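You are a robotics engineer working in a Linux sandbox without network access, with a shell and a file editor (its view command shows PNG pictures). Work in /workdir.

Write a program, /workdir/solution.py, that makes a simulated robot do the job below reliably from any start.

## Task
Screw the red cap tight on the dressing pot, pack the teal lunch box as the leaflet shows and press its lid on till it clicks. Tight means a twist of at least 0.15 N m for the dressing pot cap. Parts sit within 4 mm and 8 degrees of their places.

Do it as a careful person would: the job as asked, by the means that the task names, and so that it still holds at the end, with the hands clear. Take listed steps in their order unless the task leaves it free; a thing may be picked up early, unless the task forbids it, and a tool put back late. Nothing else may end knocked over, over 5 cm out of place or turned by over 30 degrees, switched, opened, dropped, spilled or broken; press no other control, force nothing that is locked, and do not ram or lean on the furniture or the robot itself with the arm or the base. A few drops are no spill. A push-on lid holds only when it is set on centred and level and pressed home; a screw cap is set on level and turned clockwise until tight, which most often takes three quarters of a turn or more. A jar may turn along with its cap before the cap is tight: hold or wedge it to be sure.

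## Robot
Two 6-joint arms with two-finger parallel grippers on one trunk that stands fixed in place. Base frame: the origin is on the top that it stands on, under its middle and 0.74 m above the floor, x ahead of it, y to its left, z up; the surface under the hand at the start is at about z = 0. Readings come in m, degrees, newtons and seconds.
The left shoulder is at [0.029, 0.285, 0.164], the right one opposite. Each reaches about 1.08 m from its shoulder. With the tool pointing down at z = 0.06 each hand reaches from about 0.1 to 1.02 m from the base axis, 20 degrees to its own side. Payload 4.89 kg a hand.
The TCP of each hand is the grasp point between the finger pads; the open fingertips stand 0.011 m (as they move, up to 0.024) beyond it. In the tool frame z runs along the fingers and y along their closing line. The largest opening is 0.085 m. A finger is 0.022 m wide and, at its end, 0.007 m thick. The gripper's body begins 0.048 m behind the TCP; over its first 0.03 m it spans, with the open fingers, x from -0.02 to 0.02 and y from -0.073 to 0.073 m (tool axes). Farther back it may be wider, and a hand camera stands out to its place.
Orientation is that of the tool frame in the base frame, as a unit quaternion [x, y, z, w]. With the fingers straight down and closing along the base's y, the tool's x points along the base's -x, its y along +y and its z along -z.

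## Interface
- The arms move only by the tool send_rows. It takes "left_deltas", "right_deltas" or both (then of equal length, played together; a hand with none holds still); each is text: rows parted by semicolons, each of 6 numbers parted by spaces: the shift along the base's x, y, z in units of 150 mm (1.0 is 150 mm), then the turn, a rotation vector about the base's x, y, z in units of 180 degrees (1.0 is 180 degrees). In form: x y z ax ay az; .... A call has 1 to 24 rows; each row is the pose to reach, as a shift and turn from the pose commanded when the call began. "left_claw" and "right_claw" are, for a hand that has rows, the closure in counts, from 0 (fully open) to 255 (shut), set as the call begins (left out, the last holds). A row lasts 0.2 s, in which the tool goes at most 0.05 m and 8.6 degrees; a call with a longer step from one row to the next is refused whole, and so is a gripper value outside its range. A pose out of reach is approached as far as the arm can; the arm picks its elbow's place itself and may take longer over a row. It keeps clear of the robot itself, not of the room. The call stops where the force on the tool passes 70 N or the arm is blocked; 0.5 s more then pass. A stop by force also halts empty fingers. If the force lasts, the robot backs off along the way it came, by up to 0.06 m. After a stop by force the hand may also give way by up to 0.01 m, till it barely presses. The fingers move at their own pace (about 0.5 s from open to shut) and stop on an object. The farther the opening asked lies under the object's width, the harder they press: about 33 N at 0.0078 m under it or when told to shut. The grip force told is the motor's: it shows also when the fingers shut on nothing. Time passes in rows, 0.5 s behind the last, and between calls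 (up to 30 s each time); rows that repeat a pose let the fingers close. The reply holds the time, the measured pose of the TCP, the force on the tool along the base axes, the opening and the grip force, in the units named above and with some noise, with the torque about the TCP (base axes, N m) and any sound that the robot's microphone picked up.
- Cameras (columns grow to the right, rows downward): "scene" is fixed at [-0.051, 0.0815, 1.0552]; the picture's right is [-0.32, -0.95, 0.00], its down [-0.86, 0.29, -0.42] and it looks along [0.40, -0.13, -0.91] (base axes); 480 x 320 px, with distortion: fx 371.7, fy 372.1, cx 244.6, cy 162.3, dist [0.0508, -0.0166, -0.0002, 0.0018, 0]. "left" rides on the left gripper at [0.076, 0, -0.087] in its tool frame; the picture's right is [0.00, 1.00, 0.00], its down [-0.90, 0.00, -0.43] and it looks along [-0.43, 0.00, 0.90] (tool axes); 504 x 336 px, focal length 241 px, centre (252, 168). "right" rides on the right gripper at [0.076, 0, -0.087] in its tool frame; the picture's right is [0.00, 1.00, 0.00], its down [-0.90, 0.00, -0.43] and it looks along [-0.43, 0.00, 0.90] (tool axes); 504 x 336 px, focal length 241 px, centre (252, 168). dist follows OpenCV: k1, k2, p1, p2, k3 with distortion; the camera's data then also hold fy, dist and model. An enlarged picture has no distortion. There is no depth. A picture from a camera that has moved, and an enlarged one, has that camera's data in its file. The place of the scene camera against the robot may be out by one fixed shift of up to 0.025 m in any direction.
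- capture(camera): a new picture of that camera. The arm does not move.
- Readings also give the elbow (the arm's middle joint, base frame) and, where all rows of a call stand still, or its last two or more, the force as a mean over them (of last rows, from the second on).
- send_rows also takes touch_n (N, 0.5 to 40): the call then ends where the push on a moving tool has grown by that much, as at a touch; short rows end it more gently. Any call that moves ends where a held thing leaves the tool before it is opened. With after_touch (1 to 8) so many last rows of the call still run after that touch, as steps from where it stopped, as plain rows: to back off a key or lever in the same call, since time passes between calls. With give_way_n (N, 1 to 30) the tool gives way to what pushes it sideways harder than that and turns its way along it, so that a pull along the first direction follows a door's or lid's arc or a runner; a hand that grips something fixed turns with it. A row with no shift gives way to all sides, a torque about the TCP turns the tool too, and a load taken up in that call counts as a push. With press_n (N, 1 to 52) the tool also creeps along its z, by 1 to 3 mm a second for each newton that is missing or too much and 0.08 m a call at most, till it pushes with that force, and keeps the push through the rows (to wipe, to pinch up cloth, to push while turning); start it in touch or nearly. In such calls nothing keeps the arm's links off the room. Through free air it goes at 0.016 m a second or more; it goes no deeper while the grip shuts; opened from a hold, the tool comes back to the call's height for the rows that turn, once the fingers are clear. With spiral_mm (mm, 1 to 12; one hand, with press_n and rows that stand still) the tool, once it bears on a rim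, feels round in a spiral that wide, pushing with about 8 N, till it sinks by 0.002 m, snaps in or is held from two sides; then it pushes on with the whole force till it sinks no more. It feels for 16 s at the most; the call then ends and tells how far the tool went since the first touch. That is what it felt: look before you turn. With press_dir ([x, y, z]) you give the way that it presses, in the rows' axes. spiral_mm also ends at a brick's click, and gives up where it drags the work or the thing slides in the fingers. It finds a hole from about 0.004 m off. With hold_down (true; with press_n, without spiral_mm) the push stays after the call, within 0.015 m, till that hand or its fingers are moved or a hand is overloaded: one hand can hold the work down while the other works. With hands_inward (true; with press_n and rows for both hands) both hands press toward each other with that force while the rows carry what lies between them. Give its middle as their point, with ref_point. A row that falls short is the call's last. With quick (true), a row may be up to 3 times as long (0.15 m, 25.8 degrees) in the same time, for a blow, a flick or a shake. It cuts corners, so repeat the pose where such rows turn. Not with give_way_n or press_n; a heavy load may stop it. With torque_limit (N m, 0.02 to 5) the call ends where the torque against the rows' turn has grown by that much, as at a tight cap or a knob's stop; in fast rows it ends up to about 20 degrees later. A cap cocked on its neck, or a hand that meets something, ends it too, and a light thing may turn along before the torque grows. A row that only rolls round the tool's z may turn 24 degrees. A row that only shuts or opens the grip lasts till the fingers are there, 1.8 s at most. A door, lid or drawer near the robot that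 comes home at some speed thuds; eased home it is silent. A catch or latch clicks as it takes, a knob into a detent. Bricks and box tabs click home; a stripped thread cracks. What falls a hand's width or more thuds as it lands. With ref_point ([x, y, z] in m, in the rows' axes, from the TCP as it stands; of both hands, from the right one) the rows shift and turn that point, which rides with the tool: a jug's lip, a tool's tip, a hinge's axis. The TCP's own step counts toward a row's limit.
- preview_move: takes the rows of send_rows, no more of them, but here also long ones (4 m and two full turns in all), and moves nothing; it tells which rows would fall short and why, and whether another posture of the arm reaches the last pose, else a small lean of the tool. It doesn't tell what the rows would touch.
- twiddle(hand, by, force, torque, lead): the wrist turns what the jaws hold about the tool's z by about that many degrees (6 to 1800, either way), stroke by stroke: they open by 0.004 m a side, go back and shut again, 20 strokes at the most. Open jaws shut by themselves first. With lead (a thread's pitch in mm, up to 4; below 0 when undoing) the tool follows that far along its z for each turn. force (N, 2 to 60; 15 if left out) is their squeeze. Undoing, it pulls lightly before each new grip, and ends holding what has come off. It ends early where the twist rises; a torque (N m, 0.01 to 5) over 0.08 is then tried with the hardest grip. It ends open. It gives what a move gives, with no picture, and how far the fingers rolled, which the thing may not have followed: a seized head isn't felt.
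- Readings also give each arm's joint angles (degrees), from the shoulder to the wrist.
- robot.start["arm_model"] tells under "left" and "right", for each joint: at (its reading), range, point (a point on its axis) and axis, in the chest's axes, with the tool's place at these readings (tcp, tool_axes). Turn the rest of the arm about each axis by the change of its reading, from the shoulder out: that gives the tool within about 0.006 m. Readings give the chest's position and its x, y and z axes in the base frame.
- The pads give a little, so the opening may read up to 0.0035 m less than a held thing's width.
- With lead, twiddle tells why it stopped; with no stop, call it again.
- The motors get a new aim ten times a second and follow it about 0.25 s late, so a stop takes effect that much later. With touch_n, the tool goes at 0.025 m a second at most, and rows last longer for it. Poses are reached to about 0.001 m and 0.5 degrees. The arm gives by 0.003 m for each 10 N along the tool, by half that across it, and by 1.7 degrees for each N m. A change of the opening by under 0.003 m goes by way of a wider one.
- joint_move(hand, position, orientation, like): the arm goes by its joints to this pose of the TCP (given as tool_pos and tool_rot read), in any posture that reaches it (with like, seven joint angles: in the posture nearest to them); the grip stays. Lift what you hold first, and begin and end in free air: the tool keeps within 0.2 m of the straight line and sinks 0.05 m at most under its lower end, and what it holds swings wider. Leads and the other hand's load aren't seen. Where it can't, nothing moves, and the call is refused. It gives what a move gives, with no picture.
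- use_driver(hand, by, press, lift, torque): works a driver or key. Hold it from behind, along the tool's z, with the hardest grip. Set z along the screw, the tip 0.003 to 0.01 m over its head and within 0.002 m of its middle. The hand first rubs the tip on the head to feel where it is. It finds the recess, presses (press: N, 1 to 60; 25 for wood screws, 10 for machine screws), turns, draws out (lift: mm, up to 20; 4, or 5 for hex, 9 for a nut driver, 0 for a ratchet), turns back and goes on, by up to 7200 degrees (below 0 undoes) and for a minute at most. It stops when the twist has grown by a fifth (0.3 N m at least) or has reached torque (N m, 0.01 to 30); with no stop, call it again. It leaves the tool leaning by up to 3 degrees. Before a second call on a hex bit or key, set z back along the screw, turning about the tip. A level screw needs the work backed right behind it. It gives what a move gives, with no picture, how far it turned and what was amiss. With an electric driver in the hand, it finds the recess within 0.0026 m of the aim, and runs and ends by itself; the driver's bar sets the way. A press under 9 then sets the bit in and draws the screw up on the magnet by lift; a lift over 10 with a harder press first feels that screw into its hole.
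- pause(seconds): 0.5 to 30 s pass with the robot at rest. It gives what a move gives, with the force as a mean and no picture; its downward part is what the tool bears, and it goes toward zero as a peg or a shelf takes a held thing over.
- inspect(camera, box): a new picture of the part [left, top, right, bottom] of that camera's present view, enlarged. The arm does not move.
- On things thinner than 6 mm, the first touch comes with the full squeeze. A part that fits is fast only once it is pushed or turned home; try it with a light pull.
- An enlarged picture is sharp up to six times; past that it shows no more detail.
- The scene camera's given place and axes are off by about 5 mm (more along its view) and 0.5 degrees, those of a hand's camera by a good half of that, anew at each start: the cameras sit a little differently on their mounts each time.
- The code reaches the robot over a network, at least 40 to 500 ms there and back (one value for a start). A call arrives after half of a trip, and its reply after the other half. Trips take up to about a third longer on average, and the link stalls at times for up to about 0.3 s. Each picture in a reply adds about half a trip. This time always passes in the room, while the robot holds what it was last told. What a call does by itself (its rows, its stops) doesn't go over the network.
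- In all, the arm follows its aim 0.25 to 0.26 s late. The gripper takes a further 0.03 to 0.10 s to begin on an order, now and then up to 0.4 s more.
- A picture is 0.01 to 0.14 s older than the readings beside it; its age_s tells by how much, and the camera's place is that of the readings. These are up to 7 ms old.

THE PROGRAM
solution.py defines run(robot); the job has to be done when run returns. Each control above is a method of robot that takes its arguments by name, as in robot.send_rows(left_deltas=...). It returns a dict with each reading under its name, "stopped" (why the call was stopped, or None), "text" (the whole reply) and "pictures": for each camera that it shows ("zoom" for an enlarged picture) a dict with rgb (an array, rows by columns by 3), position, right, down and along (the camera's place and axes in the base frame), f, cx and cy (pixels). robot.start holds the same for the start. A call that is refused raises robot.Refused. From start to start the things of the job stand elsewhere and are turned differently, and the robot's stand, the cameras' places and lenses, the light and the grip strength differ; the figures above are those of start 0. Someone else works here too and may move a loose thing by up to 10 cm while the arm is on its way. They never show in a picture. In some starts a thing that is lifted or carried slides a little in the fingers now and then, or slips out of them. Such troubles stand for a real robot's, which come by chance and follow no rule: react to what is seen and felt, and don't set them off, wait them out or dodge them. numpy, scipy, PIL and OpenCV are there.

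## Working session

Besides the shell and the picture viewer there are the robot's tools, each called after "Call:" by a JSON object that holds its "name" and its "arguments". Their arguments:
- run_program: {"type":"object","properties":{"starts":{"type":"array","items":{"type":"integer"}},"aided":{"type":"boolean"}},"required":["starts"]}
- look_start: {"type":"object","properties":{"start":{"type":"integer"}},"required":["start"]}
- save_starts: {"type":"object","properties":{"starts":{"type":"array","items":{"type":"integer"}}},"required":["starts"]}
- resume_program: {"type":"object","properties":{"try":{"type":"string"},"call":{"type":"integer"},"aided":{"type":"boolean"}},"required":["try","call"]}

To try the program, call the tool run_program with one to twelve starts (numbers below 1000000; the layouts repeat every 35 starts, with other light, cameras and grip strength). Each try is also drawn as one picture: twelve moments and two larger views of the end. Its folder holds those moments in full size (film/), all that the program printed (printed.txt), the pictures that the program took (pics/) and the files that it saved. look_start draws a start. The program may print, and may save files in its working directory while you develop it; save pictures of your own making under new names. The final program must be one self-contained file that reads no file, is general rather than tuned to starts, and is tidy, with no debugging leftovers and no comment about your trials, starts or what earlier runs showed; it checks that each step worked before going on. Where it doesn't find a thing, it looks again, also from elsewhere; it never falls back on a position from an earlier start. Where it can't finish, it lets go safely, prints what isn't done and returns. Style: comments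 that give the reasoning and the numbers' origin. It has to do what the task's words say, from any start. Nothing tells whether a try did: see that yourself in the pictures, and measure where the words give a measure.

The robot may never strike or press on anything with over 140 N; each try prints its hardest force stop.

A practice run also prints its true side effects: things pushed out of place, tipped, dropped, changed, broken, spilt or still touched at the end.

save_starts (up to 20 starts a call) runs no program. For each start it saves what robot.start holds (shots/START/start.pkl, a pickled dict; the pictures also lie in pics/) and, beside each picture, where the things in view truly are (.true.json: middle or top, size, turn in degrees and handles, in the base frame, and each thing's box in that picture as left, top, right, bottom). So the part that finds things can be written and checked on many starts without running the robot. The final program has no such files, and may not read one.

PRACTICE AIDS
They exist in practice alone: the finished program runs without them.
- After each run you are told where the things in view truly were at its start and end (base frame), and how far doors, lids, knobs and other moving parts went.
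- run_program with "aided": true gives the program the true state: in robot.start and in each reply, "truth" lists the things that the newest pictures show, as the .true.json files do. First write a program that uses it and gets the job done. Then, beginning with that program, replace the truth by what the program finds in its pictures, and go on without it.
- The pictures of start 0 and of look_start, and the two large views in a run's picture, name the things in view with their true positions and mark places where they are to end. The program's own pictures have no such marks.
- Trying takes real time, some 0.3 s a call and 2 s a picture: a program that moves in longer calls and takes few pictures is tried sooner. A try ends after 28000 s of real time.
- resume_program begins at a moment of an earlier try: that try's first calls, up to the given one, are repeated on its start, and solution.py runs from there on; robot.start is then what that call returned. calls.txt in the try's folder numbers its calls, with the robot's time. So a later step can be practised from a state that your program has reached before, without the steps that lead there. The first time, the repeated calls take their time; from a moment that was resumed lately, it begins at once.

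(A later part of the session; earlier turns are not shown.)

```bash
cd /workdir; cat src/40_body.py src/45_table.py
```

```text
# ---------------------------------------------------------------------------------------------
# The robot's body: joint angles for a tool pose, and balls that fill its links

# Link sizes from robot.start["arm_model"].  The left arm is the mirror image of the right one.
ARM_FOOT = np.array([0.06, -0.42, 0.0])
SHOULDER_HEIGHT, UPPER_ARM, FOREARM, WRIST_LINK, WRIST_TO_TCP = 0.164, 0.425, 0.392, 0.100, 0.242
UPPER_ARM_OFFSET, FOREARM_OFFSET, WRIST_OFFSET = 0.138, 0.007, 0.134
# The joints' ranges, less a few degrees; joint 5 also keeps off its singular ends, and the
# elbow off the stretched arm.
JOINT_LOW = np.array([-165, -90, 14, -60, 20, -170])
JOINT_HIGH = np.array([165, 107, 160, 268, 160, 170])
MIRROR = {'right': np.array([1.0, 1.0, 1.0]), 'left': np.array([1.0, -1.0, 1.0])}
FULL_OPENING = 0.085


def chain(start, end, radius, count):
    """Balls (x, y, z, radius) in a row; the ends may be arrays of points."""
    start, end = np.broadcast_arrays(np.asarray(start, float), np.asarray(end, float))
    share = np.linspace(0, 1, count)[:, None]
    centres = start[..., None, :] * (1 - share) + end[..., None, :] * share
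    return np.concatenate([centres, np.full(centres.shape[:-1] + (1,), radius)], -1)


# The camera mast between the arms (foot, bracket, pole, head), triangulated from scene pictures.
MAST = np.vstack([chain([0, 0, 0.02], [0, 0, 0.07], 0.052, 2),
                  chain([0.05, 0, 0.11], [-0.1, 0, 0.11], 0.032, 6),
                  chain([0, 0, 0.12], [-0.167, 0, 0.77], 0.022, 22),
                  chain([-0.15, -0.04, 0.87], [-0.15, 0.04, 0.87], 0.08, 2)])


def arm_foot_balls(side):
    foot = ARM_FOOT * MIRROR[side]
    return np.vstack([chain(foot, foot, 0.078, 1), chain(foot + Z * 0.05, foot + Z * 0.18, 0.064, 4)])


def fingertip(opening):
    """How far the fingertips stand beyond the TCP.  Each finger swings on a 57.5 mm link, which
    gives the stated 11 mm when open and 24 mm when nearly shut."""
    return 0.011 - 0.044 + np.sqrt(0.0575 ** 2 - (opening / 2 - 0.0057) ** 2)


# The gripper's body and its camera in the tool frame, from the stated sizes.
PALM = np.vstack([chain([0, 0, -0.14], [0, 0, -0.09], 0.041, 3), chain([0.05, 0, -0.105], [0.08, 0, -0.1], 0.028, 2)])


def gripper_balls(opening):
    half, tip = opening / 2, fingertip(opening)
    balls = [PALM]
    for s in (-1, 1):
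        # Each finger: (depth behind the tip, distance out from the pad's face, radius).
        for depth, out, radius in ((0.004, 0.0035, 0.004), (0.012, 0.004, 0.0045),
                                   (0.022, 0.006, 0.007), (0.035, 0.008, 0.009)):
            reach = 0.011 - radius
            balls.append(chain([-reach, s * (half + out), tip - depth],
                               [reach, s * (half + out), tip - depth], radius, 3 if reach > 0.005 else 2))
        balls.append(chain([0, s * (half + 0.017), tip - 0.055], [0, s * (half + 0.017), tip - 0.055], 0.015, 1))
        balls.append(chain([0, s * (half * 0.75 + 0.0235), tip - 0.074], [0, s * (half / 2 + 0.03), tip - 0.095], 0.017, 2))
    return np.vstack(balls)


def place_balls(poses, balls):
    """Balls given in the tool frame, at each of the tool's poses."""
    centres = np.einsum('nij,bj->nbi', poses[:, :3, :3], balls[:, :3]) + poses[:, None, :3, 3]
    return np.concatenate([centres, np.broadcast_to(balls[:, 3:], centres.shape[:2] + (1,))], -1)


def solve_arm(side, poses):
    """Closed-form joint angles of the elbow-up posture that the arms start in, for an array of
    tool poses.  Returns (angles, in reach, balls of the upper arm, balls of forearm and wrist)."""
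    mirror = MIRROR[side]
    tool_x, tool_z = poses[:, :3, 0] * mirror, poses[:, :3, 2] * mirror
    wrist = poses[:, :3, 3] * mirror - WRIST_TO_TCP * tool_z
    from_foot = wrist - ARM_FOOT
    radius = np.hypot(from_foot[:, 0], from_foot[:, 1])
    pan = (np.arctan2(from_foot[:, 1], from_foot[:, 0])
           - np.arcsin(np.clip(WRIST_OFFSET / (radius + 1e-9), 0, 1)))
    ahead = np.stack([np.cos(pan), np.sin(pan), 0 * pan], 1)
    inward = np.cross(Z, ahead)
    link = unit(np.cross(tool_z, inward))
    wrist_root = wrist - WRIST_LINK * link
    out, up = ((wrist_root - ARM_FOOT) * ahead).sum(1), wrist_root[:, 2] - SHOULDER_HEIGHT
    bend = np.arccos(np.clip((out ** 2 + up ** 2 - UPPER_ARM ** 2 - FOREARM ** 2)
                             / (2 * UPPER_ARM * FOREARM), -1, 1))
    lift = np.arctan2(out, up) - np.arctan2(FOREARM * np.sin(bend), UPPER_ARM + FOREARM * np.cos(bend))
    pitch = lift + bend + np.arctan2(link[:, 2], (link * ahead).sum(1))
    swing = np.arccos(np.clip((tool_z * inward).sum(1), -1, 1))
    roll = np.arctan2(-(tool_x * np.cross(tool_z, link)).sum(1), -(tool_x * link).sum(1))
    angles = np.degrees(np.stack([pan, lift, bend, pitch, swing, roll], 1))
    in_reach = (radius > WRIST_OFFSET + 0.02) & ((angles > JOINT_LOW) & (angles < JOINT_HIGH)).all(1)

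    hub = ARM_FOOT + Z * SHOULDER_HEIGHT
    rise = UPPER_ARM * (np.sin(lift)[:, None] * ahead + np.cos(lift)[:, None] * Z)
    shoulder = hub + UPPER_ARM_OFFSET * inward
    elbow = hub + rise + FOREARM_OFFSET * inward
    forearm_end = wrist_root - (WRIST_OFFSET - FOREARM_OFFSET) * inward
    upper = np.concatenate([chain(hub + 0.06 * inward, shoulder + 0.015 * inward, 0.063, 3),
                            chain(shoulder, shoulder + rise, 0.054, 10),
                            chain(shoulder + rise + 0.015 * inward, elbow, 0.062, 4)], 1)
    lower = np.concatenate([chain(elbow, forearm_end, 0.044, 10)[:, 2:],
                            chain(forearm_end - 0.02 * inward, wrist_root, 0.045, 4),
                            chain(wrist_root - 0.02 * link, wrist, 0.045, 4),
                            chain(wrist - 0.02 * tool_z, wrist + 0.08 * tool_z, 0.044, 4)], 1)
    mirror = np.append(mirror, 1)
    return angles, in_reach, upper * mirror, lower * mirror


def ball_gap(a, b):
    """For each pose, the least air between two sets of balls."""
    b = b if b.ndim == 3 else b[None]
    squares = ((a[..., :3] ** 2).sum(-1)[:, :, None] + (b[..., :3] ** 2).sum(-1)[:, None]
               - 2 * a[..., :3] @ b[..., :3].transpose(0, 2, 1))
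    return (np.sqrt(np.maximum(squares, 0)) - a[:, :, None, 3] - b[:, None, :, 3]).min((1, 2))


def block_gap(balls, pose, half_size):
    """For each pose, the least air between balls and a block with its middle at the given pose."""
    beyond = np.abs(apply(inverse(pose), balls[..., :3])) - half_size
    distance = np.linalg.norm(np.maximum(beyond, 0), axis=-1) + np.minimum(beyond.max(-1), 0)
    return (distance - balls[..., 3]).min(-1)


# ---------------------------------------------------------------------------------------------
# What is known of the table

CLUTTER = 0.066     # no loose thing stands higher than the box; the hands travel above this
# The room as triangulated from pictures, with 0.02 m or more to spare: (low corner, high corner)
# from the table's landmark, of the window, the left wall with its knob, the shelf on the right,
# the side table behind the left arm, and the jug on it.
FURNITURE = np.array([([0.23, -2, -1], [2, 2, 2]), ([-2, 0.9, -1], [2, 2, 2]), ([0.01, -2, 0.66], [2, -0.68, 2]),
                      ([-2, 0.5, -1], [-0.645, 2, 0.15]), ([-2, 0.53, -1], [-0.69, 2, 0.35])])


class Table:
    """The poses of the things as last seen."""

    def __init__(self):
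        self.poses = {}
        self.packed = set()

    def place_of(self, part, pose=None):
        """A part's place in the box; of its look-alike turns, the one nearest to a pose (its own)."""
        place = self.poses[BOX] @ shift(PLACES[part])
        yaw = yaw_of(inverse(place) @ (self.poses[part] if pose is None else pose))
        return place @ turn(Z * (np.round(yaw * part.turns / 360) * 360 / part.turns if part.turns else yaw))

    def note(self, part, pose):
        """Take down a new pose, and return it.  The box takes its contents along; full, it looks
        much the same from both ends, and is taken not to have been turned round."""
        if part is BOX:
            pose = min(pose, pose @ turn(Z * 180), key=lambda option: gap(option, self.poses[BOX])[1])
            for inside in self.packed:
                self.poses[inside] = pose @ inverse(self.poses[BOX]) @ self.poses[inside]
        self.poses[part] = pose
        return pose

    def over_box(self, pose, margin=0.0):
        return (np.abs((inverse(self.poses[BOX]) @ pose)[:2, 3]) < BOX.size[:2] / 2 + margin).all()

    def let_fall(self, part):
        """Expect a part that was lost in the air on the table below, or on the box."""
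        pose = self.poses[part]
        self.poses[part] = shift(Z * (PLACES[LID][2] * self.over_box(pose, 0.05) - pose[2, 3])) @ pose

    @property
    def landmark(self):
        """Where the table's middle line passes the leaflet's foot.  The leaflet stands about on
        that line and the boards lie to its sides; in doubt, the side table counts as near."""
        if LEAFLET not in self.poses:
            return np.array([0.46, -0.1, 0])
        sideways = min(self.poses[part][1, 3] - y for part, y in ((LEAFLET, 0), (GREY_BOARD, -0.265), (WHITE_BOARD, 0.25)))
        return np.array([self.poses[LEAFLET][0, 3], sideways, 0])

    def furniture_gap(self, balls):
        return np.min([block_gap(balls, shift((low + high) / 2), (high - low) / 2) for low, high in FURNITURE + self.landmark], 0)

    def thing_gap(self, balls, skip=(), floor=CLUTTER):
        """For each pose, the least air between the balls and the things, or a floor at some height."""
        gaps = (balls[..., 2] - balls[..., 3]).min(-1) - floor
        for part, pose in self.poses.items():
            if part not in skip and (floor < CLUTTER or apply(pose, part.corners)[:, 2].max() > CLUTTER + 0.002):
                for low, high in part.blocks:
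                    gaps = np.minimum(gaps, block_gap(balls, pose @ shift((low + high) / 2), (high - low) / 2))
        return gaps

    def free_places(self, part, hand, rest, near):
        """Flat, free places where the part can rest in the given way and the hand has ample room:
        their poses, and a cost for each that grows as they get tight or far from a point."""
        x, y, _ = self.landmark
        spots = np.array(list(itertools.product(np.arange(0.1, x - 0.07, 0.02), y + np.arange(-0.5, 0.51, 0.02), [0.0])))
        reach = np.linalg.norm(spots - hand.foot, axis=1)
        spots = spots[(reach > 0.3) & (reach < 0.62) & (np.linalg.norm(spots, axis=1) > 0.22)]
        poses = np.array([turn(Z * yaw) @ part.resting(rest) for yaw in range(0, 360, 30)])[None].repeat(len(spots), 0)
        poses[..., :3, 3] += spots[:, None]
        poses = poses.reshape(-1, 4, 4)
        outline = place_balls(poses, np.insert(part.corners, 3, 0, axis=1))
        # A place lies either well off the boards or well within the grey one.
        inside = np.abs(apply(inverse(self.poses[GREY_BOARD]), outline[..., :3])[..., :2])
        on_board = (inside < GREY_BOARD.size[:2] / 2 - 0.012).all((1, 2))
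        poses[on_board, 2, 3] += BOARD_TOP
        balls = place_balls(poses, part.balls)
        flattened = balls * [1, 1, 0, 1]
        edge = np.min([block_gap(flattened, self.poses[board], board.size / 2) for board in BOARDS], 0)
        air = np.minimum(self.thing_gap(balls, (part, *BOARDS), -1),
                         block_gap(flattened, self.poses[BOX], BOX.size / 2))
        good = (air > 0.012) & (on_board | (edge > 0.014))
        costs = 100 * (0.06 - air).clip(0) + 12 * np.linalg.norm(poses[:, :3, 3] - near, axis=1) + hand.cell.whim(len(poses)) / 3
        return poses[good], costs[good]
```

```bash
cd /workdir; cat src/50_hand.py
```

```text
# ---------------------------------------------------------------------------------------------
# Moving a hand

ROW_STEP, ROW_TURN = 0.04, 7.5      # a row may go 0.05 m and 8.6 degrees; this leaves a reserve
# The robot refuses poses nearer to its own links than about this (found with preview_move).
SELF_MARGIN, MAST_MARGIN = 0.034, 0.014
ARM_MARGIN = 0.04                   # air to the other arm
WAY_MARGIN = 0.02                   # air to the things on the table while travelling


def subdivide(poses, step, angle):
    """Poses along straight legs through the given ones, at most a step and an angle apart."""
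    result = []
    for start, end in zip(poses, poses[1:]):
        distance, rotation = gap(start, end)
        count = max(1, int(np.ceil(max(distance / step, rotation / angle))))
        result += [blend(start, end, (k + 1) / count) for k in range(count)]
    return np.array(result)


class Hand:
    """One arm with its gripper and camera."""

    def __init__(self, cell, side):
        self.cell, self.side = cell, side
        self.foot = ARM_FOOT * MIRROR[side]
        self.mount = np.eye(4)      # how the camera sits differently from its stated place
        self.gains = None           # the camera's colour balance
        self.load = None            # the part in the fingers ...
        self.load_pose = None       # ... its pose in the tool frame ...
        self.grip = None            # ... and the opening that it was taken with

    def read(self, name):
        return np.array(self.cell.reading[f'{self.side}_{name}'], float)

    @property
    def pose(self):
        pose = shift(self.read('tool_pos'))
        pose[:3, :3] = Rotation.from_quat(self.read('tool_rot')).as_matrix()
        return pose

    @property
    def opening(self):
        return float(self.read('opening'))

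    @property
    def other(self):
        return self.cell.hands['left' if self.side == 'right' else 'right']

    # -- room to move

    def tool_balls(self):
        balls = gripper_balls(self.opening)
        if self.load is not None:
            carried = place_balls(self.load_pose[None], self.load.balls)[0]
            balls = np.vstack([balls, carried])
        return balls

    def balls(self, poses, bare=False):
        _, _, upper, lower = solve_arm(self.side, poses)
        tool = gripper_balls(self.opening) if bare else self.tool_balls()
        return np.concatenate([upper, lower, place_balls(poses, tool)], 1)

    def air(self, poses, opening=None, skip=(), floor=CLUTTER):
        """For each pose: the air left over against the robot and the room, and the air to the
        table and its things.  The other arm's moving links are not counted: it can give way.
        With an opening given, the hand counts as empty."""
        _, in_reach, upper, lower = solve_arm(self.side, poses)
        tool = place_balls(poses, self.tool_balls() if opening is None else gripper_balls(opening))
        outer = np.concatenate([lower, tool], 1)
        whole = np.concatenate([upper, outer], 1)
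        own = np.minimum(ball_gap(outer, np.vstack([arm_foot_balls(side) for side in MIRROR])),
                         ball_gap(outer[:, 12:], upper[:, :13]))
        near = np.minimum(ball_gap(whole, MAST), ball_gap(tool, lower[:, :8]) - 0.01)
        body = np.min([own - SELF_MARGIN, near - MAST_MARGIN, self.cell.table.furniture_gap(whole)], 0)
        outer[..., 3] += 0.007 * (outer[..., 3] > 0.04)     # flanges stand out from the gripper's body and the wrist
        return np.where(in_reach, body, -1.0), self.cell.table.thing_gap(outer, skip, floor)

    def describe(self, pose):
        """A pose as (bearing from the arm's foot, distance from it, height, yaw, lean x, lean y).
        Blending these swings the hand round its foot and keeps what it holds as level as it is."""
        offset = pose[:3, 3] - self.foot
        upright = pose @ turn(Y * 180)
        yaw = np.degrees(np.arctan2(upright[1, 0] - upright[0, 1], upright[0, 0] + upright[1, 1]))
        lean = turn_between(np.eye(4), turn(-Z * yaw) @ upright)
        return np.array([np.degrees(np.arctan2(offset[1], offset[0])), np.hypot(*offset[:2]),
                         offset[2], yaw, lean[0], lean[1]])

    def compose(self, values):
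        """The poses for an array of descriptions."""
        bearing, distance, height, yaw, lean_x, lean_y = np.transpose(values)
        poses = np.tile(np.eye(4), (len(values), 1, 1))
        poses[:, :3, :3] = (Rotation.from_rotvec(np.outer(yaw, Z), degrees=True)
                            * Rotation.from_rotvec(np.outer(lean_x, X) + np.outer(lean_y, Y), degrees=True)).as_matrix()
        poses[:, :3, 3] = self.foot + np.column_stack([distance * np.cos(np.radians(bearing)),
                                                       distance * np.sin(np.radians(bearing)), height])
        return poses @ turn(Y * 180)

    def way_through(self, stops):
        """Poses a row apart that lead through some described stops."""
        values = []
        for a, b in zip(stops, stops[1:]):
            coarse = self.compose(np.linspace(a, b, 9))
            steps = np.array([gap(p, q) for p, q in zip(coarse, coarse[1:])]) / [ROW_STEP, ROW_TURN]
            values += list(np.linspace(a, b, 1 + int(np.ceil(8 * steps.max() - 1e-3)))[1:])
        return self.compose(values or stops[-1:])

    def routes(self, goal, other_stays=False):
        """Clear ways to the goal, the plainest first.  The other arm counts only if it stays."""
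        ends = np.array([self.pose, goal])
        first, last = self.describe(ends[0]), self.describe(ends[1])
        # Of the two ways round, the tool has to turn the one that keeps the last joint in range.
        joints = solve_arm(self.side, ends)[0]
        expected = MIRROR[self.side][1] * ((joints[1, 0] - joints[0, 0]) - (joints[1, 5] - joints[0, 5]))
        last[3] += 360 * np.round((first[3] + expected - last[3]) / 360)
        other = self.other.balls(self.other.pose[None])

        def least_air(poses):
            arm = ball_gap(self.balls(poses), other).min() if other_stays else np.inf
            return np.append(np.min(self.air(poses), 1), arm)

        # A way may be as tight as its own ends are.
        needed = np.minimum(least_air(ends), [0, WAY_MARGIN, ARM_MARGIN]) - 0.002

        def changed(values, distance=None, height=None):
            values = values.copy()
            values[1] = values[1] if distance is None else distance
            values[2] = values[2] if height is None else max(values[2], height)
            return values

        def plain_stops():
            for height, distance in itertools.product((None, 0.16, 0.22, 0.30, 0.40), (None, 0.42, 0.32, 0.52)):
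                middle = []
                if distance is not None:
                    swung = changed(last, distance, height)
                    swung[3:] = first[3:] + [last[0] - first[0], 0, 0]
                    middle = [changed(first, distance, height), (swung + changed(last, distance, height)) / 2,
                              changed(last, distance, height)]
                yield [first, changed(first, None, height), *middle, changed(last, None, height), last]

        def escapes(end):
            """Random roomy stops that can be reached straight from an end of the way."""
            for _ in range(60):
                stop = changed(end, *self.cell.dice.uniform([0.28, 0.1], [0.55, 0.5]))
                stop[[0, 3]] += self.cell.dice.normal(0, [15, 35])
                stop[4:] *= self.cell.dice.uniform(0, 1) ** 2
                if (least_air(self.way_through([end, stop])) >= needed).all():
                    yield stop

        roundabout = ([first, a, b, last] for a, b in zip(escapes(first), escapes(last)))
        for stops in itertools.chain(plain_stops(), roundabout):
            way = self.way_through(stops)
            if (least_air(way) >= needed).all():
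                yield way

    def clear_of(self, balls):
        return ball_gap(self.balls(self.pose[None]), balls.reshape(-1, 4))[0] > ARM_MARGIN

    def give_way(self, wanted):
        """Leave the room that the given balls fill.  Returns whether that could be done."""
        wanted = wanted.reshape(-1, 4)
        if self.clear_of(wanted):
            return True
        inward = MIRROR[self.side][1]
        parks = self.compose([[bearing * inward, distance, height, (bearing - 20) * inward, 0, 0]
                              for bearing in range(-60, 121, 20) for distance in (0.28, 0.4) for height in (0.25, 0.4, 0.6)])
        body, things = self.air(parks)
        air = np.array([ball_gap(balls[None], wanted)[0] for balls in self.balls(parks)])
        good = (body > 0) & (things > WAY_MARGIN) & (air > ARM_MARGIN) & [self.other.clear_of(b) for b in self.balls(parks)]
        cost = np.array([gap(self.pose, park)[0] for park in parks]) - 4 * np.minimum(air, 0.12)
        for park in parks[good][np.argsort(cost[good])[:5]]:
            for way in self.routes(park, other_stays=True):
                self.follow(way)
                return True
        return False

    # -- motion

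    def send(self, rows, closure=None, **options):
        """One call of send_rows through the given poses.  The rows count from the commanded pose,
        which differs from the read one by a nearly steady 1 to 3 mm; counting them from the read
        pose cancels that."""
        start = self.pose
        text = ';'.join(' '.join(f'{v:.5f}' for v in np.append((row[:3, 3] - start[:3, 3]) / 0.15,
                                                             turn_between(start, row) / 180))
                        for row in rows)
        if closure is not None:
            options[f'{self.side}_claw'] = int(closure)
        try:
            self.cell.reading = self.cell.robot.send_rows(**{f'{self.side}_deltas': text}, **options)
        except self.cell.robot.Refused as refusal:
            raise Trouble(f'a move was refused: {refusal}') from None
        self.cell.sounds += re.findall(r'heard: (.*)', self.cell.reading['text'])
        for hand in (self, self.other):
            if hand.load and hand.opening < hand.grip / 2:
                part = hand.let_go()
                self.cell.table.let_fall(part)
                raise Trouble(f'the {part.name} slipped out of the fingers')
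        return self.cell.reading['stopped']

    def take(self, part, pose):
        """Note that the fingers hold the part that lay at a pose; they have centred it."""
        self.load, self.load_pose = part, inverse(self.pose) @ pose
        self.load_pose[1, 3] -= apply(self.load_pose, part.middle)[1]
        self.cell.table.poses.pop(part, None)

    def let_go(self):
        """Note that the load is no longer held.  Returns it."""
        part, self.load = self.load, None
        self.cell.table.poses[part] = self.pose @ self.load_pose
        return part

    def follow(self, way, step=ROW_STEP, angle=ROW_TURN):
        """Move through free air along the given poses, and check that the hand got there."""
        rows = subdivide([self.pose] + list(way), step * 1.1, angle * 1.1)
        for piece in np.array_split(rows, int(np.ceil(len(rows) / 21))):   # under half a turn a call
            start = self.pose
            stopped = self.send(piece)
            if stopped or gap(self.pose, piece[-1])[0] > 0.01:
                # Three rows back the way it came, so that the arm is off whatever it met.
                reached = np.argmin([np.dot(gap(self.pose, row), [1 / step, 1 / angle]) for row in piece])
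                self.send(subdivide([self.pose] + [start, *piece[:reached]][:-4:-1], step, angle))
                raise NoWay(f'the {self.side} hand did not get through: {stopped or "it fell short"}')

    def go(self, goal, then=(), other_stays=False):
        """Travel to a pose.  The other arm first clears the way, and the poses that follow it."""
        for second_try in (False, True):
            if second_try:      # the arms may stand in each other's way: this one steps back by 0.1 m
                self.give_way(self.other.balls(self.other.pose[None]) + [0, 0, 0, 0.1])
            for way in itertools.islice(self.routes(goal, other_stays), 3):
                wanted = self.balls(np.array(list(way[::-2]) + list(then)))
                if self.other.clear_of(wanted) if other_stays else self.other.give_way(wanted):
                    return self.follow(way)
        raise NoWay(f'there is no clear way for the {self.side} hand')

    def settle(self, goal):
        """Get exactly to a pose nearby.  Each move ends about half a millimetre off at random, so
        damped corrections are made till one lands well."""
        for share in (1, 1, 0.7, 0.7, 0.7, 0.7, 0.7):
            if (np.abs(goal - self.pose)[:3, 3] < [0.0004, 0.0004, 0.0008]).all() and gap(self.pose, goal)[1] < 0.6:
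                break
            self.follow([blend(self.pose, goal, share)])

    def feel(self, goal, force=4):
        """Move straight to a pose, gently.  Returns whether a touch ended the move."""
        return self.send(subdivide([self.pose, goal], max(0.004, gap(self.pose, goal)[0] / 23), 2), touch_n=force) is not None

    def ease(self, force):
        """End a push.  It has left the arm's aim 0.3 mm deeper for each newton than the tool is."""
        self.send([self.pose @ shift(-Z * 0.0003 * force)])

    def raised(self, pose):
        """The pose, lifted if need be so that the hand and its load are clear above the clutter."""
        balls = place_balls(pose[None], self.tool_balls())[0]
        return shift(Z * max(0, CLUTTER + WAY_MARGIN + 0.002 - (balls[:, 2] - balls[:, 3]).min())) @ pose

    def withdraw(self):
        """Get up out of the clutter; empty fingers first go back along their own line."""
        if gap(self.pose, self.raised(self.pose))[0] > 0.003:
            back = self.pose if self.load else self.pose @ shift(-Z * 0.035)
            if not self.other.load:
                self.other.give_way(self.balls(self.raised(back)[None]))
            self.follow([back, self.raised(back)], step=0.02)

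    def set_opening(self, opening):
        self.send([self.pose], closure=np.clip(round(255 * (1 - opening / FULL_OPENING)), 0, 255))

    def grasp(self, width):
        """Shut the fingers and check that they hold something of the given width."""
        self.set_opening(0)
        self.grip = self.opening
        if not max(width - 0.005, width / 2) < self.grip < width + 0.004:
            raise Trouble(f'the fingers shut to {self.grip * 1000:.0f} mm instead of {width * 1000:.0f} mm')

    # -- pictures

    def picture(self, points=None):
        """A new picture of this hand's camera, enlarged round the given points if there are any."""
        if points is not None:
            pixels = View(self).project(points)
            low, high = pixels.min(0), pixels.max(0)
            # The enlargement keeps the 3:2 shape, and shows nothing more beyond six times.
            half = max(1.1 * (high - low)[0] / 2 + 6, 1.5 * (1.1 * (high - low)[1] / 2 + 6), 42)
            if half < 230:
                half = np.array([half, half / 1.5])
                middle = np.clip((low + high) / 2, half, PICTURE_SIZE - half)
                box = [int(round(v)) for v in np.append(middle - half, middle + half)]
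                return View(self, self.cell.robot.inspect(camera=self.side, box=box)['pictures']['zoom'])
        return View(self, self.cell.robot.capture(camera=self.side)['pictures'][self.side])

    def viewpoints(self, point, distance, skip=()):
        """Clear poses from which the camera sees the point above the fingers, with the direction
        from the point to the camera for each."""
        poses = []
        for yaw, lean in itertools.product(range(0, 360, 20), (13, 0, -15, -30)):
            pose = pointing_down([0, 0, 0], yaw, lean)
            pose[:3, 3] = point - apply(pose, CAMERA[:3, 3] + distance * SIGHT)
            poses.append(pose)
        poses = np.array(poses)
        body, things = self.air(poses)
        cameras = (poses @ CAMERA)[:, :3, 3]
        sight = chain(point + (cameras - point) * 0.1, point + (cameras - point) * 0.7, 0.02, 8)
        fixed = np.vstack([MAST, arm_foot_balls('left'), arm_foot_balls('right')])
        free = np.minimum(ball_gap(sight, solve_arm(self.side, poses)[2]), ball_gap(sight, fixed))
        good = (body > 0.005) & (things > WAY_MARGIN) & (free > 0)
        hidden = self.cell.table.thing_gap(sight, skip, -1) < 0
        if (good & ~hidden).sum() >= 6:
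            good &= ~hidden
        return poses[good], unit(cameras - point)[good]

    def effort(self, pose):
        """About how many rows the way to a pose takes."""
        joints = solve_arm(self.side, np.array([self.pose, pose]))[0]
        return max(gap(self.pose, pose)[0] / ROW_STEP, np.abs(joints[1] - joints[0]).max() / ROW_TURN)

    def look_from(self, pose, point):
        """Go to a viewpoint, with the other arm out of the line of sight too."""
        self.go(pose)
        self.other.give_way(chain(point, (pose @ CAMERA)[:3, 3], 0.03, 8))
```

```bash
cd /workdir; cat src/60_search.py src/70_handle.py
```

```text
# ---------------------------------------------------------------------------------------------
# Finding things

GOOD_FIT = 0.55     # a true fit finds 0.6 to 1 of the edges in sight, a false one under half
LOOSE_PARTS = (LID, ICE, SALAD, FORK, CHICKPEAS, POT, CAP)


class Cell:
    """The robot, and what it knows of its table."""

    def __init__(self, robot):
        self.robot, self.reading = robot, robot.start
        self.table = Table()
        self.hands = {side: Hand(self, side) for side in MIRROR}
        self.sounds = []
        self.cap_is_tight = False
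        self.setbacks = 0
        self.dice = np.random.default_rng(0)

    def whim(self, count=None):
        """Noise for the costs of choices.  It grows with each setback, so that a step is not
        tried in the same way again."""
        return self.dice.normal(0, 1e-6 + 2.0 * min(self.setbacks, 3), count)

    def look_at(self, point, distance, wish, skip=(), hands=None):
        """Bring an empty hand's camera to a distance from a point, and return that hand.
        wish gives the cost of a tool pose and its direction from the point."""
        hands = hands or [hand for hand in self.hands.values() if not hand.load]
        for farther in (0, 0.07, 0.14):
            options = [(hand.effort(pose) + 60 * np.linalg.norm(point - hand.foot) + wish(pose, direction) + self.whim(), hand, pose)
                       for hand in hands for pose, direction in zip(*hand.viewpoints(point, distance + farther, skip))]
            for _, hand, pose in sorted(options, key=lambda option: option[0])[:5]:
                with suppress(NoWay):
                    hand.look_from(pose, point)
                    return hand
        raise Trouble('no camera can get a view of the place')

    def explore(self):
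        """Map the table, calibrate the cameras on the box and measure every part."""
        # The hands begin over the leaflet, whose top is 0.27 m high.
        for hand in self.hands.values():
            hand.follow([shift(Z * max(0, 0.36 - hand.pose[2, 3])) @ hand.pose])
        views = []
        for point, yaw, lean in (([0.32, -0.24, 0.38], 0, 22), ([0.30, -0.30, 0.33], 100, 5)):
            for side, hand in self.hands.items():
                hand.go(pointing_down(point * MIRROR[side] + Z * 0.02 * self.setbacks, yaw * MIRROR[side][1], lean))
            views += [hand.picture() for hand in self.hands.values()]

        def note(part, pose):
            for known in [self.table.poses] + [view.things for view in views if part not in BOARDS]:
                known[part] = pose

        note(LEAFLET, spot(LEAFLET, views, ([0.5, 0], [0.1, 0.25]), np.arange(-6, 7, 2))[0][1] @ turn(Y * LEAFLET_LEAN))
        for board, side in zip(BOARDS, ('right', 'left')):
            note(board, spot(board, views, ([0.33, -0.3 * MIRROR[side][1]], [0.2, 0.25]), np.arange(-15, 16, 3))[0][1]
                 @ shift(-Z * board.base))
        for part in LOOSE_PARTS + (BOX,):
            note(part, spot(part, views)[0][1])
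        for hand in self.hands.values():
            self.calibrate(hand)
        for part in LOOSE_PARTS:
            self.locate(part)

    def calibrate(self, hand):
        """Find how the hand's camera sits, from pictures of the box that differ in yaw, distance
        and slant: the box stands flat on the table, and must come out the same in all of them."""
        box, views = self.table.poses[BOX], []
        for distance, slant in ((0.34, 0), (0.26, 0), (0.30, 28), (0.28, 0)):
            def wish(pose, direction):
                return (2 * abs(angle_between(direction, Z) - slant)
                        + sum(0.6 * max(0, 75 - gap(view.stated, pose @ CAMERA)[1]) for view in views))

            self.look_at(apply(box, Z * BOX.size[2]), distance, wish, (BOX,), [hand])
            if not views:
                box = spot(BOX, [hand.picture()], (box[:2, 3], [0.13, 0.13]))[0][1]
            views.append(hand.picture(BOX.around(box, 0.012)))
        fits = []
        for yaw in (0, 180):        # only the long divider tells the box's two ends apart
            hand.mount = np.eye(4)
            fits.append((Fit(BOX, views, box @ turn(Z * yaw), ON_THE_TABLE, hand=hand), hand.mount))
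        fit, hand.mount = max(fits, key=lambda pair: pair[0].share)
        if fit.share < 0.65 or fit.shares.min() < 0.45:
            hand.mount = np.eye(4)
            raise Trouble('the pictures of the box do not agree')
        self.table.poses[BOX] = fit.pose

    def overview(self):
        """New pictures that cover the whole table."""
        def wish(_, direction):
            return 0.5 * angle_between(direction, Z) + 6 * self.dice.normal()

        middle = self.table.landmark[1]
        return [self.look_at(np.array([x, y, 0]), 0.42, wish).picture()
                for x, y in ((0.35, middle - 0.35), (0.1, -0.2), (0.35, middle), (0.1, 0.2), (0.35, middle + 0.35))]

    def examine(self, part, point):
        """Measure a part near a point from two sides.  Returns the fit, or None if it is not there."""
        views, points = [], []

        def wish(_, direction):
            return (0.4 * abs(angle_between(direction, Z) - 22)
                    + sum(2 * max(0, 32 - angle_between(direction, view.camera[:3, 3] - point)) for view in views))

        for reach in (0.13, 0.05):      # someone may have moved it by 0.1 m
            hand = self.look_at(point, 0.18 + 0.8 * part.radius, wish, (part,))
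            wide = hand.picture()
            rises = (0, 0.04) if part is not BOX and self.table.over_box(shift(point)) else (0,)
            score, pose = max((spot(part, [wide], (point[:2], [reach, reach]), rise=rise)[0] for rise in rises),
                              key=lambda found: found[0])
            if score < 0.15:
                return None
            point = apply(pose, Z * part.pattern_height)
            if part.sides:
                point = blot_middle(wide, part, point)
                pose[:2, 3] = point[:2]
            views.append(hand.picture(part.around(pose, 0.008)))
            points.append(point)
        middle = meeting_point(views, points) + part.middle - Z * part.pattern_height
        return best_fit(part, views, middle, yaw_of(pose), self.table.poses.get(part, pose))

    def locate(self, part):
        """Measure where a part lies now: near where it was last seen, or else anywhere on the table."""
        for search in range(3):
            if search == 0 and part in self.table.poses:
                leads = [self.table.poses[part]]
            else:
                leads = [pose for score, pose in spot(part, self.overview()) if score > 0.2]
            for pose in leads:
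                for _ in range(2):
                    point = apply(pose, part.middle)
                    fit = self.examine(part, np.append(point[:2], min(point[2], CLUTTER)))
                    if fit is None:
                        break
                    if (fit.share > GOOD_FIT and fit.shares.min() > 0.4 and fit.doubt[:3].max() < 0.003
                            and lowest(part, fit.pose) > -0.008):
                        return self.table.note(part, fit.pose)
                    pose = fit.pose if fit.share > 0.3 else pose
        raise Trouble(f'the {part.name} is nowhere to be seen')

    def look_into_box(self, parts):
        """Measure the box and parts that should sit in it.  Returns the fit of each."""
        box, views = self.table.poses[BOX], []
        point = apply(box, np.mean([PLACES[part] + part.middle for part in parts], 0))

        def wish(_, direction):
            return (abs(angle_between(direction, Z) - 13)
                    + sum(2 * max(0, 22 - angle_between(direction, view.camera[:3, 3] - point)) for view in views))

        for _ in range(2):
            views.append(self.look_at(point, 0.27, wish, (BOX, *PLACES)).picture(BOX.around(box)))
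        if LID not in parts:
            fit = Fit(BOX, views, box, ON_THE_TABLE)
            if fit.share < GOOD_FIT:
                raise Trouble('the box is not where it was')
            self.table.note(BOX, fit.pose)
        # The height of the flat parts does not show well; it is felt for instead.
        return [confirm(part, views, self.table.place_of(part), ON_THE_TABLE / 3 if part in FLAT_PARTS else IN_THE_BOX)
                for part in parts]


# ---------------------------------------------------------------------------------------------
# Taking things up and setting them down

PAD = 0.008         # the pads bear on a thing about this far behind the fingertips
STEEPEST = 52       # the tool leans no more than this near the table

# pose: the part's, as one of its look-alike turns.  grasp: the tool's pose in that frame.
Plan = namedtuple('Plan', 'cost hand part pose grasp width opening goal', defaults=[None])


def pinch_pose(pinch, slide=0.0, lean=0.0):
    """The tool's pose over a resting part; leaning, it keeps the finger's lower corner at the tips' height."""
    height = pinch.tips + PAD * abs(np.cos(np.radians(lean))) + 0.011 * abs(np.sin(np.radians(lean)))
    return turn(Z * pinch.yaw) @ pointing_down([slide, 0, height], 0, lean) @ shift(Z * (PAD - fingertip(pinch.width)))


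def above(tool, opening):
    """Tool poses drawn back along their own line till the empty hand is above the clutter."""
    balls = place_balls(tool, gripper_balls(opening))
    rise = np.maximum(CLUTTER + WAY_MARGIN + 0.002 - (balls[..., 2] - balls[..., 3]).min(1), 0.04)
    tool = tool.copy()
    tool[:, :3, 3] -= tool[:, :3, 2] * (rise / np.maximum(-tool[:, 2, 2], 0.5))[:, None]
    return tool


def find_grasps(cell, part, leans=None):
    """The clear ways to take a part where it lies, the best first.  With leans given, only the
    pinch that it is packed by counts, with the tool leaning from the part's top by one of them."""
    pose = cell.table.poses[part]
    if not part.turns and tilt_of(pose) > 3:
        level = apply(inverse(pose), pose[:3, 3] + np.cross(Z, pose[:3, 2]))
        pose = pose @ turn(Z * np.degrees(np.arctan2(-level[0], level[1])))
    poses = [pose @ turn(Z * angle) for angle in range(0, 360, 360 // part.turns if part.turns else 15)]
    plans = []
    daring = not leans and cell.setbacks > 1        # then shallow and tight grasps are tried too
    for rank, pinch in enumerate(part.pinches[:1] if leans else part.pinches):
        width, upright = pinch.width, inverse(part.resting(pinch.rest))
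        grasps = [((0.4 if leans else 0.06) * abs(lean) + 150 * abs(slide) + 1000 * short + rank,
                   upright @ pinch_pose(pinch, slide, lean) @ turn(Z * back) @ shift(-Z * short))
                  for back in ((0, 180) if part.turns == 1 else (0,)) for slide in pinch.slides
                  for lean in leans or range(-180, 180, 15) for short in ((0, 0.005) if daring and pinch.tips > 0.01 else (0,))]
        options = [(cost, pose, grasp) for cost, grasp in grasps
                   if block_gap(place_balls(grasp[None], PALM), shift(part.middle), part.size / 2) > 0
                   for pose in poses if angle_between((pose @ grasp)[:3, 2], -Z) < STEEPEST]
        tools = np.array([pose @ grasp for _, pose, grasp in options])
        for hand, play in itertools.product(cell.hands.values(), (0.024, 0.014, 0.005 if daring else 0.008) if options else ()):
            opening = min(width + play, FULL_OPENING)
            high = above(tools, opening)
            checks = [hand.air(tools, width, (part,), 0), hand.air(tools, opening, (part,), 0),
                      hand.air(shift(Z * 0.085) @ tools, width, (part,), 0)]
            checks += [hand.air(tools + (high - tools) * share, opening, (part,), 0) for share in (0.25, 0.5, 1)]
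            body, things = np.min(checks, 0)
            costs = (cell.whim(len(tools)) - 120 * play - 100 * np.minimum(body, 0.03) - 400 * np.minimum(things, 0.006)
                     + 8 * np.linalg.norm(tools[:, :3, 3] - hand.foot, axis=1) + 20 * tools[:, 2, 1] ** 2)
            plans += [Plan(options[k][0] + costs[k], hand, part, *options[k][1:], width, opening)
                      for k in np.flatnonzero((body > 0) & (things > (-0.002 if daring else 0.0005)))]
    return sorted(plans, key=lambda plan: plan.cost)


def choose_goal(hand, grasp, goals, costs, release=None):
    """Of some poses for a part, the cheapest that the hand can bring it to: (cost, pose), or None.
    release: (part, opening), if the opened fingers are to be checked against the things there."""
    tools = goals @ grasp
    order = np.flatnonzero(-tools[:, 2, 2] > np.cos(np.radians(STEEPEST)))
    order = order[np.argsort(costs[order])[:300]]
    if not len(order):
        return None
    tools, (part, opening) = tools[order], release or (None, 0.05)
    if hand.load:       # it may have slid up between the fingers; it is then let go when their tips touch
        tools = shift(Z * 0.012) @ tools
    (body, things), high = hand.air(tools, opening, (part,), 0), hand.air(above(tools, opening), opening)
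    body = np.min([body, high[0], hand.air(shift(Z * 0.085) @ tools, opening)[0]], 0)
    good = (body > 0.002) & (high[1] > 0.01) & ((things > 0.0005) | (release is None))
    totals = np.where(good, costs[order] - 100 * np.minimum(body, 0.03), np.inf)
    return (totals.min(), goals[order[totals.argmin()]]) if totals.min() < np.inf else None


def best_plan(plans, goal_for):
    """The cheapest of the first few grasps that have a goal, or None."""
    found = []
    for plan in plans[:400]:
        if goal := goal_for(plan):
            found.append(plan._replace(cost=plan.cost + goal[0], goal=goal[1]))
        if len(found) == 10:
            break
    return min(found, key=lambda plan: plan.cost, default=None)


def pick(cell, plan):
    """Take a part up, after a last look from right above it."""
    hand, part = plan.hand, plan.part
    hand.set_opening(plan.opening)
    hand.go(above((plan.pose @ plan.grasp)[None], plan.opening)[0], then=[plan.pose @ plan.grasp])
    fit = confirm(part, [hand.picture(part.around(plan.pose, 0.012))], plan.pose)
    if fit.share < 0.5 or gap(fit.pose, plan.pose)[0] > 0.005:
        raise Trouble(f'the {part.name} has moved')
    tool = fit.pose @ plan.grasp
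    hand.settle(above(tool[None], plan.opening)[0])
    if hand.feel(tool, 5) and gap(hand.pose, tool)[0] > (0.007 if cell.setbacks > 2 else 0.003):
        raise Trouble(f'the fingers met something on their way to the {part.name}')
    hand.grasp(plan.width)
    hand.take(part, fit.pose)
    hand.withdraw()


def measure_load(hand, views=()):
    """Measure how the part lies in the fingers: it may have slid or swung about the pads."""
    part, guess = hand.load, hand.pose @ hand.load_pose
    views = [hand.picture(part.around(guess, 0.012)), *views]
    pads = hand.pose @ shift(Z * (fingertip(hand.opening) - PAD))
    best = confirm(part, views, guess, IN_THE_FINGERS, pads)
    for swing in (0, -15, 15, -30, 30):
        if best.share < 0.75:
            fit = Fit(part, views, pads @ turn(Y * swing) @ inverse(pads) @ guess, SHAKEN, FAR_REACH, pads, expected=True)
            best = fit if fit.share > best.share + 0.05 else best
    if best.share < 0.5:
        raise Trouble(f'the {part.name} does not lie in the fingers as it should')
    hand.load_pose = inverse(hand.pose) @ best.pose


def squared(load_pose):
    """The pose of a round part in the fingers, turned about its axis to face as its pinch does."""
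    closing = load_pose[1, :3]
    return load_pose @ turn(Z * np.degrees(np.arctan2(-closing[0], closing[1])))


def release(hand, play):
    """Open the fingers by a little, and leave."""
    hand.set_opening(hand.opening + play)
    hand.let_go()
    hand.withdraw()


def set_down(hand, goal):
    """Lower the load from above a free place until it touches, and let go."""
    tool = goal @ inverse(hand.load_pose)
    hand.settle(hand.raised(tool))
    hand.feel(shift(-Z * 0.02) @ tool)
    release(hand, 0.014)


def set_aside(cell, hand):
    """Put what the hand holds on a free place nearby."""
    part = hand.load
    hand.withdraw()
    with suppress(Trouble):     # unmeasured, the touch will still find the table
        measure_load(hand)
    for rest in (0 * Z, *part.sides):
        places = cell.table.free_places(part, hand, rest, hand.pose[:3, 3])
        if goal := choose_goal(hand, inverse(hand.load_pose), *places, (part, hand.opening + 0.014)):
            hand.go(hand.raised(goal[1] @ inverse(hand.load_pose)))
            return set_down(hand, goal[1])
    raise Trouble(f'there is no free place for the {part.name}')


def plan_move(cell, part, find):
    """A plan to move a part to a free place near the box, where both hands have room.  It is to
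    lie upright there so that find() succeeds, or else so that the next move can stand it up."""
    poses, grasps = cell.table.poses, find_grasps(cell, part)
    for rest in (0 * Z, *part.sides):
        places = {hand: cell.table.free_places(part, hand, rest, poses[BOX][:3, 3]) for hand in cell.hands.values()}
        for _ in range(10):
            plan = best_plan(grasps, lambda plan: choose_goal(plan.hand, plan.grasp, *places[plan.hand], (part, plan.width + 0.014)))
            if not plan:
                break
            pose, poses[part] = poses[part], plan.goal
            usable = rest.any() or find()
            poses[part] = pose
            if usable:
                return plan
            for goals, costs in places.values():
                costs[np.linalg.norm((goals - plan.goal)[:, :2, 3], axis=1) < 0.07] = np.inf
    raise Trouble(f'the {part.name} cannot be moved to where it is needed')


def arrange(cell, part, find):
    """Return the way to do the next step that find() gives.  While there is none, because the part
    has toppled or lies awkwardly, move it."""
    for _ in range(5):
        if found := find():
            return found
        plan = plan_move(cell, part, find)
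        pick(cell, plan)
        plan.hand.go(plan.hand.raised(plan.goal @ plan.grasp))
        measure_load(plan.hand)
        set_down(plan.hand, plan.goal)
        cell.locate(part)
    raise Trouble(f'the {part.name} does not come to lie as it is needed')


def fetch(cell, part, goal_for, leans=(0,)):
    """Take a part from its top, by a grasp that has a goal.  Returns the plan."""
    plan = arrange(cell, part, lambda: best_plan(find_grasps(cell, part, leans), goal_for))
    pick(cell, plan)
    return plan
```

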